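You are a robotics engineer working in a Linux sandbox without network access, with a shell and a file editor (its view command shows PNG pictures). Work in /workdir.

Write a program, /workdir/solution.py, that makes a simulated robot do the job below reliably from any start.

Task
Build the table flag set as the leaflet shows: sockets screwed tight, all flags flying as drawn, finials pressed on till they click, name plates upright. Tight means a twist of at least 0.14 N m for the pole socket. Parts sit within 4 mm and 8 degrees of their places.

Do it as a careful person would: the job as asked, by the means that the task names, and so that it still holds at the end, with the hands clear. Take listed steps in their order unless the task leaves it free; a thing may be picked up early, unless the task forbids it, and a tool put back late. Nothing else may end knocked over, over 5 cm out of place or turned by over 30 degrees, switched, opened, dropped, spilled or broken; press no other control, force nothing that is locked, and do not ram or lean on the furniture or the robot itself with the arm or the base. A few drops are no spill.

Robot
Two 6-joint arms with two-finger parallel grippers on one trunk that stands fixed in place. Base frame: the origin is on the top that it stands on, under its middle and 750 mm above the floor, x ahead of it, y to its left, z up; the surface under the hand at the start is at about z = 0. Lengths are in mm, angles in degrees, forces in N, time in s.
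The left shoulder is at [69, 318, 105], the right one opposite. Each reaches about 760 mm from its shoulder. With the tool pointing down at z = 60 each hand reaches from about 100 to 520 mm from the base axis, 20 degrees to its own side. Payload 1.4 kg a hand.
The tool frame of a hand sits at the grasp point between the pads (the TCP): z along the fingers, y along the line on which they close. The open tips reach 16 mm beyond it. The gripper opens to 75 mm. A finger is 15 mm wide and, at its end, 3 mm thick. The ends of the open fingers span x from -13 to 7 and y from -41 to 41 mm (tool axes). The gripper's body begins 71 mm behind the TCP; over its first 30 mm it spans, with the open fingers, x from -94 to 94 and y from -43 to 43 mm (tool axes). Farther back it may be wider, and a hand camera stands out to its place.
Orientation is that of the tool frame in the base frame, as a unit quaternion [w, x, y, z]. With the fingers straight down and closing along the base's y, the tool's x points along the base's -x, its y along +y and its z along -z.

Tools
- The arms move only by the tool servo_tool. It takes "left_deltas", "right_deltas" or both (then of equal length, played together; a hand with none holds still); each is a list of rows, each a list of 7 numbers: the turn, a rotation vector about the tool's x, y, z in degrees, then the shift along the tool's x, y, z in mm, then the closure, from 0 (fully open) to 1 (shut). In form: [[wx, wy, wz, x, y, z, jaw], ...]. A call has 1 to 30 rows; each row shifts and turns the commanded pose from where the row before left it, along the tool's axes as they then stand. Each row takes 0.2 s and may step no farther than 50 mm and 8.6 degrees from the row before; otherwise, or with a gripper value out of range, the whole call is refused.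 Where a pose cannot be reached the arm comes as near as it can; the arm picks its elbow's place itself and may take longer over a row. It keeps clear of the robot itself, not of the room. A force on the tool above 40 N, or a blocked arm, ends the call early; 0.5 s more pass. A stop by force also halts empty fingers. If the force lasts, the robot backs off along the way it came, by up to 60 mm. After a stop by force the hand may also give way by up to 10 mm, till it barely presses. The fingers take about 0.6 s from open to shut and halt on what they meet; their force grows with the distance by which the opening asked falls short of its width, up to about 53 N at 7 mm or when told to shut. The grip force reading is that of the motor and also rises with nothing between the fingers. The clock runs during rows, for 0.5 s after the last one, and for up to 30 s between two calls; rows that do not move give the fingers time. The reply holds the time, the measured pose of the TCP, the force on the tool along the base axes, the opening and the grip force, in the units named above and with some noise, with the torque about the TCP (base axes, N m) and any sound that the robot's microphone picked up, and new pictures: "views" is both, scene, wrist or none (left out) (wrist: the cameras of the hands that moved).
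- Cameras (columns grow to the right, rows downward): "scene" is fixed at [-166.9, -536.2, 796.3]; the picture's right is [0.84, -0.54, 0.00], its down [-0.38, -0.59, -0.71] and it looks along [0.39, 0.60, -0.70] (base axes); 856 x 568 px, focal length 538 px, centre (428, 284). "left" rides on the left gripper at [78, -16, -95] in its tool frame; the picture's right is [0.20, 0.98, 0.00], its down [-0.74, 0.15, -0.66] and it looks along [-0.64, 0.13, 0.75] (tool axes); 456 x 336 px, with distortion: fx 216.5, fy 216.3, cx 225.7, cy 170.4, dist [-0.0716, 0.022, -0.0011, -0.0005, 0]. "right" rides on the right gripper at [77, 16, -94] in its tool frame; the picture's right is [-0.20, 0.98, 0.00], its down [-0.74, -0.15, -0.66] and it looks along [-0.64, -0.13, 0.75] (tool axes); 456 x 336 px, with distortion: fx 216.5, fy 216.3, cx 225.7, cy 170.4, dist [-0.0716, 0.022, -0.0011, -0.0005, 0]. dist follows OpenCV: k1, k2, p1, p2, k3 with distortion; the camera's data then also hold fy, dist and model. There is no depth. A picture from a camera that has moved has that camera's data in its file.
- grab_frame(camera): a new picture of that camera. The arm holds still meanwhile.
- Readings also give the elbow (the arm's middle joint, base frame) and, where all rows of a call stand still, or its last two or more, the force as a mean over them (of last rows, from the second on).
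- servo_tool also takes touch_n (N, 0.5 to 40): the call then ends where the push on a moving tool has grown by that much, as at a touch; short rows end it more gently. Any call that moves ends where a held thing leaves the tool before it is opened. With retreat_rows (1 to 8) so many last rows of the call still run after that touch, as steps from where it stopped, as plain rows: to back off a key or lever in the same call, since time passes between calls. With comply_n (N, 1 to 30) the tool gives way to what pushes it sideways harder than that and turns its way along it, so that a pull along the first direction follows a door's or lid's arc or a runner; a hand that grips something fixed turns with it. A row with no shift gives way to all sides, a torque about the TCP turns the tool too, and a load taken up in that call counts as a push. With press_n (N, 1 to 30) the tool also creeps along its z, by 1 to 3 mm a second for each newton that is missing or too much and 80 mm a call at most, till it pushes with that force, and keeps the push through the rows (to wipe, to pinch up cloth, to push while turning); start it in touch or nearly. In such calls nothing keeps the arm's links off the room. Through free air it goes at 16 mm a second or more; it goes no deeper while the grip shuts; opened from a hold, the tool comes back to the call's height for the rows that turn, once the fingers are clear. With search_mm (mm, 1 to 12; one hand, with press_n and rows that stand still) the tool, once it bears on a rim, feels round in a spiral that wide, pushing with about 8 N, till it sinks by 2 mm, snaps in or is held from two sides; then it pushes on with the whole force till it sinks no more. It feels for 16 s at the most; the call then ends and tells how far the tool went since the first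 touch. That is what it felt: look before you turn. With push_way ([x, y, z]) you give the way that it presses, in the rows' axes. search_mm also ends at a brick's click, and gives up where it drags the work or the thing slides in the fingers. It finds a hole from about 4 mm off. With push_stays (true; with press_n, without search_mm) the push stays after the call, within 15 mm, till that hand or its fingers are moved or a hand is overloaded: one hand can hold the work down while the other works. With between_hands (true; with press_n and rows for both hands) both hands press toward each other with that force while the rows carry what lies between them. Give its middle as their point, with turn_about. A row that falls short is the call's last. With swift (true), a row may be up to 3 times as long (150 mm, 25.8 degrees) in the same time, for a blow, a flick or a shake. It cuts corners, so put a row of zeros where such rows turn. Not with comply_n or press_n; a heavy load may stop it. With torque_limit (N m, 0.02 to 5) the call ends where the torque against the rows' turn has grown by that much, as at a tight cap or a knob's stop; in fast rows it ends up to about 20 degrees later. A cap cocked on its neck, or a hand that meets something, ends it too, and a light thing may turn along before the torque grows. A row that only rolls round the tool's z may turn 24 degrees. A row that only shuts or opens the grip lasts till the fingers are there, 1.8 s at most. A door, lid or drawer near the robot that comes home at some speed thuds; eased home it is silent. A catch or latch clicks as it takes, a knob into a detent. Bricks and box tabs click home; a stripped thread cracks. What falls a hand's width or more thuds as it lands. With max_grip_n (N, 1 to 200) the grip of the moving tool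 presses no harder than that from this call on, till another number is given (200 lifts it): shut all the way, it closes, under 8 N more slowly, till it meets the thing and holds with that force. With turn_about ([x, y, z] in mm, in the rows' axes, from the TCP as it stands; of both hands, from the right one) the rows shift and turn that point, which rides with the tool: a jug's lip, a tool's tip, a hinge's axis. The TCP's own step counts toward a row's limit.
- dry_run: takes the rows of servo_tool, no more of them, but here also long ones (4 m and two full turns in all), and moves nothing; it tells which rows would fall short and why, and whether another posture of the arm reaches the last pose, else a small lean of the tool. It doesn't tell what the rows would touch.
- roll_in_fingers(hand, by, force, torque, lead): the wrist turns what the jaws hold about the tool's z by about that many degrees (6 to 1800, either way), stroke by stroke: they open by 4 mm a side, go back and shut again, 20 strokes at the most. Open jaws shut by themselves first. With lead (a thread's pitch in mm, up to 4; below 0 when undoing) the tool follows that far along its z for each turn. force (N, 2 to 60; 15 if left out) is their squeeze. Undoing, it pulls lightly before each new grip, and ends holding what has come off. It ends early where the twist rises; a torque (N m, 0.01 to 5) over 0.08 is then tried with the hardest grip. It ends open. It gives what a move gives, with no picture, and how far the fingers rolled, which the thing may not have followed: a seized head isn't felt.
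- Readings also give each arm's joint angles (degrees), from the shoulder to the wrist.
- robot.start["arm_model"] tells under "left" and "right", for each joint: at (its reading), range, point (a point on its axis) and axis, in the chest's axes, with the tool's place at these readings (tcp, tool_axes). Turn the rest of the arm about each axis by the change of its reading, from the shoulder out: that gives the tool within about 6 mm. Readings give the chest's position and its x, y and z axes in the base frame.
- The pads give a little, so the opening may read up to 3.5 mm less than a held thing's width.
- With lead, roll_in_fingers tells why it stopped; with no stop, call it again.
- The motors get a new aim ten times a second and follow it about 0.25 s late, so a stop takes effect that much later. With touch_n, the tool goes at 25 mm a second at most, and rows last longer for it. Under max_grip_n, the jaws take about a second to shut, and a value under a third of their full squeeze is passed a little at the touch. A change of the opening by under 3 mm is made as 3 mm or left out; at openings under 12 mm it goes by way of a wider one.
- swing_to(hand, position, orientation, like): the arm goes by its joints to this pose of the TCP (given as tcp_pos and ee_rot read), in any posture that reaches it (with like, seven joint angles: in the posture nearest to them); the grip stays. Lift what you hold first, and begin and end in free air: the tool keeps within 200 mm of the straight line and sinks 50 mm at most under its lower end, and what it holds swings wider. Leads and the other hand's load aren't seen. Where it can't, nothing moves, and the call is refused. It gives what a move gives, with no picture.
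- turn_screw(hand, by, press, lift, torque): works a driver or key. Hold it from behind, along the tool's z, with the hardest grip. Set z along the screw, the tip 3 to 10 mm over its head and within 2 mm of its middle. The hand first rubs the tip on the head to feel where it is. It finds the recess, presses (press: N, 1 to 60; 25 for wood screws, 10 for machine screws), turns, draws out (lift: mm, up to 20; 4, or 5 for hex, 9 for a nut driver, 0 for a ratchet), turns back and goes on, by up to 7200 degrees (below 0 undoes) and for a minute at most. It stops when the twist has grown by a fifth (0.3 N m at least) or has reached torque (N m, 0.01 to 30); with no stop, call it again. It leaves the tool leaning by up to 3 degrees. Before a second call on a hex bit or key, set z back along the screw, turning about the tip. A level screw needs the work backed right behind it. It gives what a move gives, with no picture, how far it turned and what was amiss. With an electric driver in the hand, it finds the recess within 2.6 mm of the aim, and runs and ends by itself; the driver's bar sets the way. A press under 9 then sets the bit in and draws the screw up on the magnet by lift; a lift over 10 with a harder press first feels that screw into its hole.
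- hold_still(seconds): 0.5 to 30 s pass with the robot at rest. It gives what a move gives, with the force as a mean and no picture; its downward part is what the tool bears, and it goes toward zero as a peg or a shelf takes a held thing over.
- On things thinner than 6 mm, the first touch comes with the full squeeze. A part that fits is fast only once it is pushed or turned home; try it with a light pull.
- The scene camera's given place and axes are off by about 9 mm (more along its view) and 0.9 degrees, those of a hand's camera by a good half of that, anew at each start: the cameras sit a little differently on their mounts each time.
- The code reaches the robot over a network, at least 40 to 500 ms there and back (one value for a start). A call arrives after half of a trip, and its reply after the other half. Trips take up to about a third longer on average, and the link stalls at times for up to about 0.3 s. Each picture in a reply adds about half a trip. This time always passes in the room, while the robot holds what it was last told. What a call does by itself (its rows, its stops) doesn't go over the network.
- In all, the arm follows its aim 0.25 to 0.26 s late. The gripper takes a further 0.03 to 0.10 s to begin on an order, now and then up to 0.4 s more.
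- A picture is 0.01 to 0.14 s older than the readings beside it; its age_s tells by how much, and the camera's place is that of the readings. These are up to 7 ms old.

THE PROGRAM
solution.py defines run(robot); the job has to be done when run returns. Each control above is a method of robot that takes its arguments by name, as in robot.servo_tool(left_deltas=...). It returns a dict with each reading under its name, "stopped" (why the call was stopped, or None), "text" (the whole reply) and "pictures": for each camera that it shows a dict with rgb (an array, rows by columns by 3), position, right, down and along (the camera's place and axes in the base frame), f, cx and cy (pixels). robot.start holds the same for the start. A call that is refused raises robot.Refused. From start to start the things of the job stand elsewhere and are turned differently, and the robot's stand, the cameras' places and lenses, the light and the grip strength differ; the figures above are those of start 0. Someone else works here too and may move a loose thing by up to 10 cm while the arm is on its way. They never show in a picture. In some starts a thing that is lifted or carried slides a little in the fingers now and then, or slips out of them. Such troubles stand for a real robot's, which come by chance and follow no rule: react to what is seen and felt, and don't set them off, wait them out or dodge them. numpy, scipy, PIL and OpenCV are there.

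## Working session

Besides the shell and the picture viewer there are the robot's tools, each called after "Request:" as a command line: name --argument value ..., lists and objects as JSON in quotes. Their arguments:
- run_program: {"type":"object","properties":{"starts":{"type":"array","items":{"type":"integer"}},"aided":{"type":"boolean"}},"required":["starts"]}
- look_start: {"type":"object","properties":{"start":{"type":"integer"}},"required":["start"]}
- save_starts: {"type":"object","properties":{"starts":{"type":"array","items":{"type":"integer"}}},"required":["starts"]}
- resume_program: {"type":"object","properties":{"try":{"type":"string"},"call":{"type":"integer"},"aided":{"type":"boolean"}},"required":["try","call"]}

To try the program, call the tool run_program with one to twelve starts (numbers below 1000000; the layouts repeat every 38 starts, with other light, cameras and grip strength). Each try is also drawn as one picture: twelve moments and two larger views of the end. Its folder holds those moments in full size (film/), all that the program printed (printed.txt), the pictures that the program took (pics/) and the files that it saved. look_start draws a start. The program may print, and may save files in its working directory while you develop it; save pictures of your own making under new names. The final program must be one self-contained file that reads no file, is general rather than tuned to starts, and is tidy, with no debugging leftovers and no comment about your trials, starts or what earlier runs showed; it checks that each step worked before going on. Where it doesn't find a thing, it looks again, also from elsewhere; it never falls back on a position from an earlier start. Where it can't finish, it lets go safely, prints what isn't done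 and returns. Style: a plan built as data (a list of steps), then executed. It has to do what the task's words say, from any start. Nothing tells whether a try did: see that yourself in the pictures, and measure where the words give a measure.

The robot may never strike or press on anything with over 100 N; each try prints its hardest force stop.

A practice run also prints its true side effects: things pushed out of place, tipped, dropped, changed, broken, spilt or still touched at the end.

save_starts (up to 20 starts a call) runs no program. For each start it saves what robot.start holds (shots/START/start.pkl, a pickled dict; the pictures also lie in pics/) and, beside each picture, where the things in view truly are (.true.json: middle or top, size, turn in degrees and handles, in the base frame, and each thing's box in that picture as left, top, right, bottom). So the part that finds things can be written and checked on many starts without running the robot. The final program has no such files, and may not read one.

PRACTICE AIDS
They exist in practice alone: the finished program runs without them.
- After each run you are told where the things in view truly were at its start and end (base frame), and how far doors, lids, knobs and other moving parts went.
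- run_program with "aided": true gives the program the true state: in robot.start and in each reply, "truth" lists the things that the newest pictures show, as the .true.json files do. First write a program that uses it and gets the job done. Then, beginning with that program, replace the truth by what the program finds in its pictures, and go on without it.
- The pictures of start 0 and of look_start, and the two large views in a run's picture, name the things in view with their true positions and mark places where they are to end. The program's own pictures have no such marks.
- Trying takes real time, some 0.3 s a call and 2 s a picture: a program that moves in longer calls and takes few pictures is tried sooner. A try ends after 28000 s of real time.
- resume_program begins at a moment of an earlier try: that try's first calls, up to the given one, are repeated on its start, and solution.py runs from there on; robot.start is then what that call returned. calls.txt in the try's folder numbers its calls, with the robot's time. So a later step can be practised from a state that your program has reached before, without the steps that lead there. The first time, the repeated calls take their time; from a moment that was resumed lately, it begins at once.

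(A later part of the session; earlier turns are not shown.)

Request:
run_program --starts '[56,60,74,63,67,68,69,72,73,75,77,78]' --aided true

```text
start 56: the program ran to its end; ended at 283 s after 152 calls; force stops 0; side effects: flag germany is still touched; picture: runs/041_start56/film.png
truly, at the start (base frame, mm): flag set base middle [318.0, 9.0, 17.0], turned -168.0 degrees; flag pole middle [288.0, 365.0, 87.0], turned -90.0 degrees; chinese table flag middle [472.0, -322.0, 13.0], turned -127.0 degrees; flag pole middle [348.0, 365.0, 87.0], turned -90.0 degrees; office flag middle [308.0, -306.0, 16.0], turned -179.0 degrees; flag pole middle [408.0, 365.0, 87.0], turned -90.0 degrees; german table flag middle [348.0, -252.0, 37.0], turned -89.0 degrees; china name plate middle [348.0, -385.0, 25.0], turned 0.0 degrees; germany name plate middle [348.0, -350.0, 25.0], turned 0.0 degrees; pole socket middle [218.0, 254.0, 12.0], turned 126.0 degrees; finial middle [304.0, 331.0, 16.0], turned 129.0 degrees; pole socket middle [437.0, 140.0, 14.0], turned 64.0 degrees; finial middle [350.0, 195.0, 16.0], turned 178.0 degrees; pole socket middle [351.0, 251.0, 22.0], turned -177.0 degrees; finial middle [269.0, 194.0, 16.0], turned 56.0 degrees; pole board middle [348.0, 295.0, 18.0], turned -90.0 degrees
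truly, at the end (base frame, mm): flag set base middle [318.0, 9.0, 17.0], turned -168.0 degrees; flag pole middle [288.0, 365.0, 87.0], turned -90.0 degrees; chinese table flag middle [472.0, -322.0, 13.0], turned -127.0 degrees; flag pole middle [348.0, 365.0, 87.0], turned -90.0 degrees; office flag middle [273.0, -359.0, 253.0], turned 58.0 degrees; flag pole middle [408.0, 365.0, 87.0], turned -90.0 degrees; german table flag middle [269.0, -410.0, 302.0], turned 144.0 degrees; china name plate middle [348.0, -385.0, 25.0], turned 0.0 degrees; germany name plate middle [348.0, -350.0, 25.0], turned 0.0 degrees; pole socket middle [218.0, 254.0, 12.0], turned 126.0 degrees; finial middle [304.0, 331.0, 16.0], turned 129.0 degrees; pole socket middle [351.0, 251.0, 22.0], turned -177.0 degrees; finial middle [269.0, 194.0, 16.0], turned 56.0 degrees; flag board middle [348.0, -295.0, 21.0], turned -90.0 degrees; pole board middle [348.0, 295.0, 18.0], turned -90.0 degrees; yellow t-shirt middle [484.0, 554.0, 50.0], its own corners (two of the hem, then the upper outer ends) [[526.0, 649.0, 6.0], [508.0, 620.0, 6.0], [445.0, 651.0, 34.0], [458.0, 649.0, 8.0]], the middle of its top edge [462.0, 496.0, 84.0], 12% lying open
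16 left; 6 troubles

start 60: the program ran to its end; ended at 417 s after 204 calls; force stops 0; side effects: flag germany is still touched; picture: runs/041_start60/film.png
truly, at the start (base frame, mm): flag set base middle [275.0, 2.0, 17.0], turned -136.0 degrees; flag pole middle [288.0, 365.0, 87.0], turned -90.0 degrees; chinese table flag middle [437.0, -245.0, 16.0], turned -107.0 degrees; flag pole middle [348.0, 365.0, 87.0], turned -90.0 degrees; office flag middle [288.0, -252.0, 37.0], turned -90.0 degrees; flag pole middle [408.0, 365.0, 87.0], turned -90.0 degrees; german table flag middle [387.0, -253.0, 14.0], turned 141.0 degrees; china name plate middle [348.0, -385.0, 25.0], turned 0.0 degrees; germany name plate middle [348.0, -350.0, 25.0], turned 0.0 degrees; pole socket middle [236.0, 302.0, 16.0], turned -163.0 degrees; finial middle [254.0, 348.0, 16.0], turned -108.0 degrees; pole socket middle [254.0, 423.0, 12.0], turned 47.0 degrees; finial middle [379.0, 237.0, 16.0], turned -16.0 degrees; pole socket middle [459.0, 181.0, 14.0], turned -82.0 degrees; finial middle [218.0, 201.0, 8.0], turned -155.0 degrees; pole board middle [348.0, 295.0, 18.0], turned -90.0 degrees
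truly, at the end (base frame, mm): flag set base middle [275.0, 2.0, 17.0], turned -136.0 degrees; flag pole middle [288.0, 365.0, 87.0], turned -90.0 degrees; chinese table flag middle [216.0, 398.0, 265.0], turned -152.0 degrees; flag pole middle [348.0, 365.0, 87.0], turned -90.0 degrees; office flag middle [288.0, -252.0, 37.0], turned -90.0 degrees; flag pole middle [408.0, 365.0, 87.0], turned -90.0 degrees; german table flag middle [238.0, 412.0, 309.0], turned 31.0 degrees; china name plate middle [348.0, -385.0, 25.0], turned 0.0 degrees; germany name plate middle [348.0, -350.0, 25.0], turned 0.0 degrees; pole socket middle [236.0, 302.0, 16.0], turned -163.0 degrees; finial middle [254.0, 348.0, 16.0], turned -108.0 degrees; pole socket middle [254.0, 423.0, 12.0], turned 47.0 degrees; finial middle [379.0, 237.0, 16.0], turned -16.0 degrees; pole socket middle [459.0, 181.0, 14.0], turned -82.0 degrees; finial middle [218.0, 201.0, 8.0], turned -155.0 degrees; flag board middle [348.0, -295.0, 21.0], turned -90.0 degrees
16 left; 6 troubles

start 74: the program ran to its end; ended at 1976 s after 921 calls; force stops 1, the hardest at 40 N; side effects: none; picture: runs/041_start74/film.png
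truly, at the start (base frame, mm): flag set base middle [259.0, 25.0, 17.0], turned -10.0 degrees; flag pole middle [238.0, 365.0, 87.0], turned -90.0 degrees; chinese table flag middle [352.0, -257.0, 16.0], turned 139.0 degrees; flag pole middle [298.0, 365.0, 87.0], turned -90.0 degrees; office flag middle [277.0, -309.0, 15.0], turned -8.0 degrees; flag pole middle [358.0, 365.0, 87.0], turned -90.0 degrees; german table flag middle [279.0, -267.0, 16.0], turned 164.0 degrees; china name plate middle [283.0, -385.0, 25.0], turned -8.0 degrees; germany name plate middle [288.0, -350.0, 25.0], turned -8.0 degrees; pole socket middle [379.0, 233.0, 20.0], turned 132.0 degrees; finial middle [258.0, 333.0, 16.0], turned 179.0 degrees; pole socket middle [191.0, 415.0, 12.0], turned 94.0 degrees; finial middle [206.0, 206.0, 16.0], turned 119.0 degrees; pole socket middle [406.0, 353.0, 16.0], turned -12.0 degrees; finial middle [179.0, 325.0, 8.0], turned 175.0 degrees; pole board middle [298.0, 295.0, 18.0], turned -90.0 degrees
truly, at the end (base frame, mm): flag set base middle [259.0, 25.0, 17.0], turned -10.0 degrees; flag pole middle [238.0, 365.0, 87.0], turned -90.0 degrees; chinese table flag middle [426.0, -27.0, 22.0], turned -99.0 degrees; flag pole middle [298.0, 365.0, 87.0], turned -90.0 degrees; office flag middle [289.0, -71.0, 8.0], turned -23.0 degrees; flag pole middle [358.0, 365.0, 87.0], turned -90.0 degrees; german table flag middle [269.0, -108.0, 7.0], turned 166.0 degrees; china name plate middle [284.0, -385.0, 25.0], turned -8.0 degrees; germany name plate middle [288.0, -350.0, 25.0], turned -8.0 degrees; pole socket middle [379.0, 233.0, 20.0], turned 132.0 degrees; finial middle [258.0, 333.0, 16.0], turned 179.0 degrees; pole socket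 middle [191.0, 415.0, 12.0], turned 94.0 degrees; finial middle [206.0, 206.0, 16.0], turned 119.0 degrees; pole socket middle [406.0, 353.0, 16.0], turned -12.0 degrees; finial middle [179.0, 325.0, 8.0], turned 175.0 degrees; flag board middle [296.0, -296.0, 21.0], turned -98.0 degrees
16 left; 6 troubles

start 63: the program ran to its end; ended at 2977 s after 1264 calls; force stops 0; side effects: none; picture: runs/041_start63/film.png
truly, at the start (base frame, mm): flag set base middle [250.0, 120.0, 17.0], turned -155.0 degrees; flag pole middle [238.0, 465.0, 87.0], turned -90.0 degrees; chinese table flag middle [206.0, -112.0, 37.0], turned 147.0 degrees; flag pole middle [298.0, 465.0, 87.0], turned -90.0 degrees; office flag middle [330.0, -300.0, 29.0], turned 3.0 degrees; flag pole middle [358.0, 465.0, 87.0], turned -90.0 degrees; german table flag middle [221.0, -184.0, 12.0], turned -59.0 degrees; china name plate middle [292.0, -272.0, 25.0], turned 8.0 degrees; germany name plate middle [287.0, -238.0, 25.0], turned 8.0 degrees; pole socket middle [341.0, 502.0, 21.0], turned -4.0 degrees; finial middle [244.0, 519.0, 8.0], turned 90.0 degrees; pole socket middle [185.0, 514.0, 14.0], turned 135.0 degrees; finial middle [245.0, 306.0, 17.0], turned 87.0 degrees; pole socket middle [431.0, 321.0, 12.0], turned -3.0 degrees; finial middle [353.0, 262.0, 9.0], turned -37.0 degrees; yellow lead middle [453.0, -285.0, 7.0]
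truly, at the end (base frame, mm): flag set base middle [249.0, 121.0, 17.0], turned -155.0 degrees; flag pole middle [378.0, 159.0, 115.0], turned 98.0 degrees; chinese table flag middle [365.0, 118.0, 146.0], turned -107.0 degrees; flag pole middle [281.0, 117.0, 115.0], turned 97.0 degrees; office flag middle [242.0, 100.0, 146.0], turned -156.0 degrees; german table flag middle [147.0, 55.0, 146.0], turned -156.0 degrees; china name plate middle [292.0, -272.0, 25.0], turned 8.0 degrees; pole socket middle [284.0, 117.0, 41.0], turned 137.0 degrees; finial middle [183.0, 71.0, 199.0], turned -113.0 degrees; finial middle [377.0, 155.0, 199.0], turned 102.0 degrees; pole socket middle [379.0, 161.0, 41.0], turned -42.0 degrees; finial middle [278.0, 116.0, 199.0], turned -113.0 degrees; pole board middle [297.0, 395.0, 18.0], turned -90.0 degrees; yellow lead middle [453.0, -285.0, 7.0]; yellow t-shirt middle [434.0, 654.0, 50.0], its own corners (two of the hem, then the upper outer ends) [[476.0, 749.0, 6.0], [458.0, 720.0, 6.0], [395.0, 751.0, 34.0], [408.0, 749.0, 8.0]], the middle of its top edge [412.0, 596.0, 84.0], 12% lying open; flag board middle [279.0, -183.0, 21.0], turned -82.0 degrees
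2 left; 9 troubles

start 67: the program ran to its end; ended at 3823 s after 1692 calls; force stops 0; side effects: flag pole is still touched; flag finial is still touched; picture: runs/041_start67/film.png
truly, at the start (base frame, mm): flag set base middle [295.0, -56.0, 17.0], turned -148.0 degrees; flag pole middle [288.0, 315.0, 87.0], turned -90.0 degrees; chinese table flag middle [430.0, -391.0, 12.0], turned -86.0 degrees; flag pole middle [346.0, 313.0, 87.0], turned -101.0 degrees; office flag middle [300.0, -338.0, 12.0], turned -74.0 degrees; flag pole middle [408.0, 315.0, 87.0], turned -90.0 degrees; german table flag middle [348.0, -302.0, 37.0], turned -90.0 degrees; china name plate middle [348.0, -435.0, 25.0], turned 0.0 degrees; germany name plate middle [348.0, -400.0, 25.0], turned 0.0 degrees; pole socket middle [433.0, 124.0, 15.0], turned -122.0 degrees; finial middle [510.0, 306.0, 8.0], turned -18.0 degrees; pole socket middle [306.0, 259.0, 20.0], turned 14.0 degrees; finial middle [327.0, 186.0, 16.0], turned -73.0 degrees; pole socket middle [302.0, 380.0, 12.0], turned 18.0 degrees; finial middle [353.0, 155.0, 16.0], turned -106.0 degrees; flag board middle [348.0, -345.0, 21.0], turned -90.0 degrees
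truly, at the end (base frame, mm): flag set base middle [294.0, -54.0, 17.0], turned -147.0 degrees; flag pole middle [326.0, -52.0, 115.0], turned 75.0 degrees; chinese table flag middle [376.0, -16.0, 145.0], turned -156.0 degrees; office flag middle [288.0, -70.0, 145.0], turned -153.0 degrees; flag pole middle [415.0, 2.0, 115.0], turned -103.0 degrees; china name plate middle [348.0, -435.0, 25.0], turned 0.0 degrees; germany name plate middle [348.0, -400.0, 25.0], turned 0.0 degrees; pole socket middle [417.0, 4.0, 41.0], turned 55.0 degrees; finial middle [325.0, -47.0, 210.0], turned -13.0 degrees; leaflet middle [605.0, 52.0, 133.0], turned -89.0 degrees; flag board middle [348.0, -345.0, 21.0], turned -90.0 degrees; pole board middle [345.0, 246.0, 18.0], turned -89.0 degrees; blue plug middle [537.0, -255.0, 11.0], turned 2.0 degrees; grey plug middle [571.0, -235.0, 11.0], turned 2.0 degrees; yellow lead middle [503.0, -435.0, 7.0]; blue lead middle [537.0, -465.0, 7.0]
5 left; 14 troubles

start 68: the program ran to its end; ended at 3498 s after 1495 calls; force stops 0; side effects: none; picture: runs/041_start68/film.png
truly, at the start (base frame, mm): flag set base middle [290.0, 116.0, 17.0], turned 1.0 degrees; flag pole middle [288.0, 415.0, 87.0], turned -90.0 degrees; chinese table flag middle [337.0, -215.0, 37.0], turned 67.0 degrees; flag pole middle [348.0, 415.0, 87.0], turned -90.0 degrees; office flag middle [387.0, -216.0, 37.0], turned 79.0 degrees; flag pole middle [408.0, 415.0, 87.0], turned -90.0 degrees; german table flag middle [450.0, -276.0, 13.0], turned -85.0 degrees; china name plate middle [340.0, -333.0, 25.0], turned -4.0 degrees; germany name plate middle [342.0, -298.0, 25.0], turned -4.0 degrees; pole socket middle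 [273.0, 533.0, 12.0], turned -109.0 degrees; finial middle [229.0, 279.0, 8.0], turned -141.0 degrees; pole socket middle [490.0, 347.0, 12.0], turned 7.0 degrees; finial middle [336.0, 385.0, 16.0], turned 126.0 degrees; pole socket middle [446.0, 291.0, 22.0], turned 94.0 degrees; finial middle [355.0, 246.0, 16.0], turned 13.0 degrees; pole board middle [348.0, 345.0, 18.0], turned -90.0 degrees
truly, at the end (base frame, mm): flag set base middle [289.0, 116.0, 17.0], turned 1.0 degrees; flag pole middle [262.0, 134.0, 115.0], turned -135.0 degrees; chinese table flag middle [199.0, 133.0, 146.0], turned 1.0 degrees; flag pole middle [157.0, 132.0, 115.0], turned -61.0 degrees; office flag middle [304.0, 134.0, 145.0], turned 0.0 degrees; flag pole middle [366.0, 135.0, 115.0], turned 95.0 degrees; german table flag middle [409.0, 136.0, 146.0], turned 1.0 degrees; china name plate middle [340.0, -333.0, 25.0], turned -4.0 degrees; germany name plate middle [342.0, -298.0, 25.0], turned -4.0 degrees; finial middle [370.0, 136.0, 199.0], turned -100.0 degrees; pole socket middle [154.0, 132.0, 41.0], turned -111.0 degrees; finial middle [306.0, 1.0, 8.0], turned -150.0 degrees; finial middle [160.0, 132.0, 199.0], turned 149.0 degrees; pole board middle [348.0, 345.0, 18.0], turned -90.0 degrees; flag board middle [347.0, -243.0, 21.0], turned -94.0 degrees; yellow t-shirt middle [484.0, 604.0, 50.0], its own corners (two of the hem, then the upper outer ends) [[526.0, 699.0, 6.0], [508.0, 670.0, 6.0], [445.0, 701.0, 34.0], [458.0, 699.0, 8.0]], the middle of its top edge [462.0, 546.0, 84.0], 12% lying open
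4 left; 10 troubles

start 69: the program ran to its end; ended at 3761 s after 1735 calls; force stops 0; side effects: none; picture: runs/041_start69/film.png
truly, at the start (base frame, mm): flag set base middle [318.0, 0.0, 17.0], turned -90.0 degrees; flag pole middle [292.0, 371.0, 87.0], turned -90.0 degrees; chinese table flag middle [433.0, -375.0, 10.0], turned 76.0 degrees; flag pole middle [352.0, 371.0, 87.0], turned -90.0 degrees; office flag middle [246.0, -259.0, 9.0], turned -41.0 degrees; flag pole middle [412.0, 371.0, 87.0], turned -90.0 degrees; german table flag middle [343.0, -253.0, 37.0], turned -92.0 degrees; china name plate middle [340.0, -386.0, 25.0], turned -2.0 degrees; germany name plate middle [341.0, -351.0, 25.0], turned -2.0 degrees; pole socket middle [311.0, 301.0, 20.0], turned -6.0 degrees; finial middle [448.0, 345.0, 16.0], turned -32.0 degrees; pole socket middle [324.0, 224.0, 20.0], turned -32.0 degrees; finial middle [405.0, 272.0, 16.0], turned 65.0 degrees; pole socket middle [190.0, 386.0, 12.0], turned -24.0 degrees; finial middle [473.0, 417.0, 8.0], turned -85.0 degrees; flag board middle [342.0, -296.0, 21.0], turned -92.0 degrees
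truly, at the end (base frame, mm): flag set base middle [318.0, 0.0, 17.0], turned -90.0 degrees; flag pole middle [335.0, 132.0, 115.0], turned -133.0 degrees; chinese table flag middle [336.0, 90.0, 146.0], turned -89.0 degrees; flag pole middle [336.0, 27.0, 115.0], turned -150.0 degrees; office flag middle [335.0, -16.0, 146.0], turned -92.0 degrees; flag pole middle [336.0, -78.0, 115.0], turned 7.0 degrees; german table flag middle [340.0, -120.0, 145.0], turned -86.0 degrees; china name plate middle [340.0, -386.0, 25.0], turned -2.0 degrees; germany name plate middle [341.0, -351.0, 25.0], turned -1.0 degrees; pole socket middle [336.0, 135.0, 41.0], turned -142.0 degrees; finial middle [336.0, 24.0, 199.0], turned -169.0 degrees; pole socket middle [336.0, -75.0, 41.0], turned -113.0 degrees; finial middle [335.0, 129.0, 199.0], turned -150.0 degrees; finial middle [188.0, -3.0, 8.0], turned 90.0 degrees; pole board middle [351.0, 301.0, 18.0], turned -90.0 degrees; flag board middle [342.0, -296.0, 21.0], turned -92.0 degrees
4 left; 8 troubles

start 72: the program ran to its end; ended at 1207 s after 492 calls; force stops 0; side effects: none; picture: runs/041_start72/film.png
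truly, at the start (base frame, mm): flag set base middle [316.0, 24.0, 17.0], turned 12.0 degrees; flag pole middle [288.0, 415.0, 87.0], turned -90.0 degrees; chinese table flag middle [415.0, -273.0, 37.0], turned -4.0 degrees; flag pole middle [348.0, 415.0, 87.0], turned -90.0 degrees; office flag middle [412.0, -106.0, 34.0], turned 55.0 degrees; flag pole middle [408.0, 415.0, 87.0], turned -90.0 degrees; german table flag middle [328.0, -205.0, 37.0], turned -88.0 degrees; china name plate middle [333.0, -338.0, 25.0], turned 2.0 degrees; germany name plate middle [331.0, -303.0, 25.0], turned 2.0 degrees; pole socket middle [491.0, 463.0, 13.0], turned -113.0 degrees; finial middle [385.0, 223.0, 8.0], turned -137.0 degrees; pole socket middle [209.0, 357.0, 12.0], turned 152.0 degrees; finial middle [313.0, 380.0, 16.0], turned 7.0 degrees; pole socket middle [332.0, 314.0, 22.0], turned 59.0 degrees; finial middle [355.0, 257.0, 16.0], turned -27.0 degrees; flag board middle [329.0, -248.0, 21.0], turned -88.0 degrees
truly, at the end (base frame, mm): flag set base middle [316.0, 24.0, 17.0], turned 11.0 degrees; flag pole middle [288.0, 415.0, 87.0], turned -90.0 degrees; chinese table flag middle [415.0, -273.0, 37.0], turned -4.0 degrees; flag pole middle [348.0, 415.0, 87.0], turned -90.0 degrees; office flag middle [412.0, -106.0, 34.0], turned 55.0 degrees; flag pole middle [336.0, 129.0, 7.0], turned 146.0 degrees; german table flag middle [328.0, -205.0, 37.0], turned -88.0 degrees; china name plate middle [333.0, -338.0, 25.0], turned 2.0 degrees; germany name plate middle [331.0, -303.0, 25.0], turned 2.0 degrees; pole socket middle [466.0, 464.0, 12.0], turned -104.0 degrees; finial middle [385.0, 223.0, 8.0], turned -137.0 degrees; finial middle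 [313.0, 380.0, 16.0], turned 7.0 degrees; finial middle [352.0, 260.0, 16.0], turned 122.0 degrees; pole board middle [348.0, 345.0, 18.0], turned -90.0 degrees; flag board middle [329.0, -248.0, 21.0], turned -88.0 degrees; yellow t-shirt middle [484.0, 604.0, 50.0], its own corners (two of the hem, then the upper outer ends) [[526.0, 699.0, 6.0], [508.0, 670.0, 6.0], [445.0, 701.0, 34.0], [458.0, 699.0, 8.0]], the middle of its top edge [462.0, 546.0, 84.0], 12% lying open
13 left; 6 troubles

start 73: the program ran to its end; ended at 2779 s after 1158 calls; force stops 0; side effects: none; picture: runs/041_start73/film.png
truly, at the start (base frame, mm): flag set base middle [274.0, 27.0, 17.0], turned 28.0 degrees; flag pole middle [288.0, 365.0, 87.0], turned -90.0 degrees; chinese table flag middle [441.0, -197.0, 9.0], turned -74.0 degrees; flag pole middle [348.0, 365.0, 87.0], turned -90.0 degrees; office flag middle [271.0, -271.0, 12.0], turned 87.0 degrees; flag pole middle [408.0, 365.0, 87.0], turned -87.0 degrees; german table flag middle [358.0, -252.0, 37.0], turned -138.0 degrees; china name plate middle [340.0, -378.0, 25.0], turned -2.0 degrees; germany name plate middle [342.0, -343.0, 25.0], turned -2.0 degrees; pole socket middle [264.0, 298.0, 20.0], turned 74.0 degrees; finial middle [440.0, 291.0, 16.0], turned 150.0 degrees; pole socket middle [362.0, 266.0, 20.0], turned 137.0 degrees; finial middle [256.0, 358.0, 16.0], turned 171.0 degrees; pole socket middle [383.0, 210.0, 20.0], turned 90.0 degrees; finial middle [236.0, 393.0, 8.0], turned 81.0 degrees; flag board middle [343.0, -288.0, 21.0], turned -92.0 degrees
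truly, at the end (base frame, mm): flag set base middle [274.0, 28.0, 17.0], turned 29.0 degrees; flag pole middle [149.0, -21.0, 115.0], turned 172.0 degrees; chinese table flag middle [188.0, -3.0, 146.0], turned 25.0 degrees; flag pole middle [241.0, 30.0, 115.0], turned 68.0 degrees; office flag middle [278.0, 52.0, 146.0], turned 31.0 degrees; german table flag middle [371.0, 100.0, 146.0], turned 28.0 degrees; china name plate middle [204.0, -44.0, 39.0], turned 29.0 degrees; pole socket middle [331.0, 79.0, 41.0], turned -85.0 degrees; finial middle [152.0, -21.0, 199.0], turned 74.0 degrees; pole socket middle [239.0, 29.0, 41.0], turned -108.0 degrees; finial middle [245.0, 31.0, 199.0], turned 162.0 degrees; pole socket middle [147.0, -21.0, 41.0], turned 141.0 degrees; finial middle [336.0, 82.0, 199.0], turned 103.0 degrees; pole board middle [348.0, 295.0, 18.0], turned -90.0 degrees; flag board middle [343.0, -288.0, 21.0], turned -92.0 degrees; yellow t-shirt middle [484.0, 554.0, 50.0], its own corners (two of the hem, then the upper outer ends) [[526.0, 649.0, 6.0], [508.0, 620.0, 6.0], [445.0, 651.0, 34.0], [458.0, 649.0, 8.0]], the middle of its top edge [462.0, 496.0, 84.0], 12% lying open
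0 left; 0 troubles

start 75: the program ran to its end; ended at 3239 s after 1383 calls; force stops 0; side effects: none; picture: runs/041_start75/film.png
truly, at the start (base frame, mm): flag set base middle [318.0, 0.0, 17.0], turned -90.0 degrees; flag pole middle [288.0, 365.0, 87.0], turned -90.0 degrees; chinese table flag middle [452.0, -119.0, 4.0], turned -110.0 degrees; flag pole middle [348.0, 365.0, 87.0], turned -90.0 degrees; office flag middle [288.0, -252.0, 37.0], turned -90.0 degrees; flag pole middle [408.0, 365.0, 87.0], turned -90.0 degrees; german table flag middle [348.0, -252.0, 37.0], turned -90.0 degrees; china name plate middle [348.0, -385.0, 25.0], turned 0.0 degrees; germany name plate middle [348.0, -350.0, 25.0], turned 0.0 degrees; pole socket middle [245.0, 407.0, 16.0], turned 95.0 degrees; finial middle [456.0, 170.0, 8.0], turned -19.0 degrees; pole socket middle [265.0, 240.0, 22.0], turned 23.0 degrees; finial middle [393.0, 170.0, 8.0], turned -99.0 degrees; pole socket middle [275.0, 304.0, 22.0], turned 49.0 degrees; finial middle [417.0, 265.0, 16.0], turned 21.0 degrees; pole board middle [348.0, 295.0, 18.0], turned -90.0 degrees
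truly, at the end (base frame, mm): flag set base middle [317.0, 0.0, 17.0], turned -90.0 degrees; flag pole middle [335.0, 133.0, 115.0], turned -119.0 degrees; chinese table flag middle [337.0, 90.0, 146.0], turned -88.0 degrees; flag pole middle [335.0, 27.0, 115.0], turned -39.0 degrees; office flag middle [336.0, -15.0, 146.0], turned -88.0 degrees; flag pole middle [336.0, -78.0, 115.0], turned -139.0 degrees; german table flag middle [336.0, -120.0, 146.0], turned -90.0 degrees; china name plate middle [287.0, 95.0, 39.0], turned 90.0 degrees; germany name plate middle [286.0, -110.0, 39.0], turned 90.0 degrees; pole socket middle [335.0, 30.0, 41.0], turned 146.0 degrees; finial middle [335.0, 24.0, 199.0], turned -167.0 degrees; pole socket middle [336.0, -75.0, 41.0], turned 142.0 degrees; finial middle [337.0, -81.0, 199.0], turned -16.0 degrees; pole socket middle [335.0, 135.0, 41.0], turned -173.0 degrees; finial middle [336.0, 129.0, 199.0], turned 91.0 degrees; pole board middle [345.0, 296.0, 18.0], turned -89.0 degrees
0 left; 4 troubles

start 77: the program ran to its end; ended at 2527 s after 1139 calls; force stops 0; side effects: none; picture: runs/041_start77/film.png
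truly, at the start (base frame, mm): flag set base middle [275.0, 12.0, 17.0], turned -11.0 degrees; flag pole middle [288.0, 365.0, 87.0], turned -90.0 degrees; chinese table flag middle [410.0, -263.0, 12.0], turned -45.0 degrees; flag pole middle [348.0, 365.0, 87.0], turned -90.0 degrees; office flag middle [252.0, -185.0, 9.0], turned -121.0 degrees; flag pole middle [408.0, 365.0, 87.0], turned -90.0 degrees; german table flag middle [348.0, -252.0, 37.0], turned -90.0 degrees; china name plate middle [348.0, -385.0, 25.0], turned 0.0 degrees; germany name plate middle [348.0, -350.0, 25.0], turned 0.0 degrees; pole socket middle [362.0, 282.0, 20.0], turned 97.0 degrees; finial middle [307.0, 431.0, 8.0], turned -62.0 degrees; pole socket middle [457.0, 192.0, 16.0], turned -7.0 degrees; finial middle [385.0, 207.0, 16.0], turned -125.0 degrees; pole socket middle [447.0, 260.0, 22.0], turned 57.0 degrees; finial middle [232.0, 227.0, 8.0], turned 34.0 degrees; pole board middle [348.0, 295.0, 18.0], turned -90.0 degrees
truly, at the end (base frame, mm): flag set base middle [275.0, 12.0, 17.0], turned -11.0 degrees; flag pole middle [251.0, 34.0, 115.0], turned -161.0 degrees; chinese table flag middle [189.0, 45.0, 146.0], turned -11.0 degrees; flag pole middle [354.0, 14.0, 115.0], turned 107.0 degrees; office flag middle [292.0, 23.0, 146.0], turned -14.0 degrees; flag pole middle [148.0, 54.0, 115.0], turned 86.0 degrees; german table flag middle [396.0, 7.0, 146.0], turned -10.0 degrees; china name plate middle [175.0, -2.0, 39.0], turned -11.0 degrees; germany name plate middle [377.0, -38.0, 39.0], turned -11.0 degrees; pole socket middle [248.0, 35.0, 41.0], turned 87.0 degrees; finial middle [254.0, 32.0, 199.0], turned -93.0 degrees; pole socket middle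 [145.0, 55.0, 41.0], turned 43.0 degrees; finial middle [150.0, 52.0, 199.0], turned 138.0 degrees; pole socket middle [352.0, 15.0, 41.0], turned -77.0 degrees; flag board middle [353.0, -298.0, 21.0], turned -90.0 degrees; pole board middle [348.0, 295.0, 18.0], turned -90.0 degrees
0 left; 1 troubles

start 78: the program ran to its end; ended at 2831 s after 1221 calls; force stops 0; side effects: none; picture: runs/041_start78/film.png
truly, at the start (base frame, mm): flag set base middle [268.0, -5.0, 17.0], turned -62.0 degrees; flag pole middle [288.0, 365.0, 87.0], turned -90.0 degrees; chinese table flag middle [435.0, -152.0, 8.0], turned -105.0 degrees; flag pole middle [348.0, 365.0, 87.0], turned -90.0 degrees; office flag middle [249.0, -225.0, 9.0], turned -36.0 degrees; flag pole middle [408.0, 365.0, 87.0], turned -90.0 degrees; german table flag middle [425.0, -286.0, 12.0], turned -154.0 degrees; china name plate middle [348.0, -385.0, 25.0], turned 0.0 degrees; germany name plate middle [348.0, -350.0, 25.0], turned 0.0 degrees; pole socket middle [344.0, 188.0, 19.0], turned -97.0 degrees; finial middle [376.0, 245.0, 16.0], turned -135.0 degrees; pole socket middle [324.0, 294.0, 22.0], turned 115.0 degrees; finial middle [255.0, 336.0, 16.0], turned 79.0 degrees; pole socket middle [239.0, 419.0, 14.0], turned 102.0 degrees; finial middle [264.0, 219.0, 16.0], turned 27.0 degrees; pole board middle [348.0, 295.0, 18.0], turned -90.0 degrees
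truly, at the end (base frame, mm): flag set base middle [267.0, -6.0, 17.0], turned -62.0 degrees; flag pole middle [320.0, -66.0, 115.0], turned -175.0 degrees; chinese table flag middle [244.0, 83.0, 146.0], turned -60.0 degrees; flag pole middle [270.0, 27.0, 115.0], turned -132.0 degrees; office flag middle [292.0, -10.0, 146.0], turned -59.0 degrees; flag pole middle [222.0, 120.0, 115.0], turned 88.0 degrees; german table flag middle [340.0, -104.0, 146.0], turned -61.0 degrees; china name plate middle [197.0, 65.0, 39.0], turned 118.0 degrees; germany name plate middle [292.0, -117.0, 39.0], turned -62.0 degrees; pole socket middle [269.0, 29.0, 41.0], turned 50.0 degrees; finial middle [271.0, 24.0, 199.0], turned 58.0 degrees; pole socket middle [221.0, 122.0, 41.0], turned 111.0 degrees; finial middle [224.0, 117.0, 199.0], turned 148.0 degrees; pole socket middle [318.0, -64.0, 41.0], turned 34.0 degrees; finial middle [321.0, -69.0, 199.0], turned 173.0 degrees; flag board middle [348.0, -295.0, 21.0], turned -90.0 degrees
0 left; 0 troubles
```

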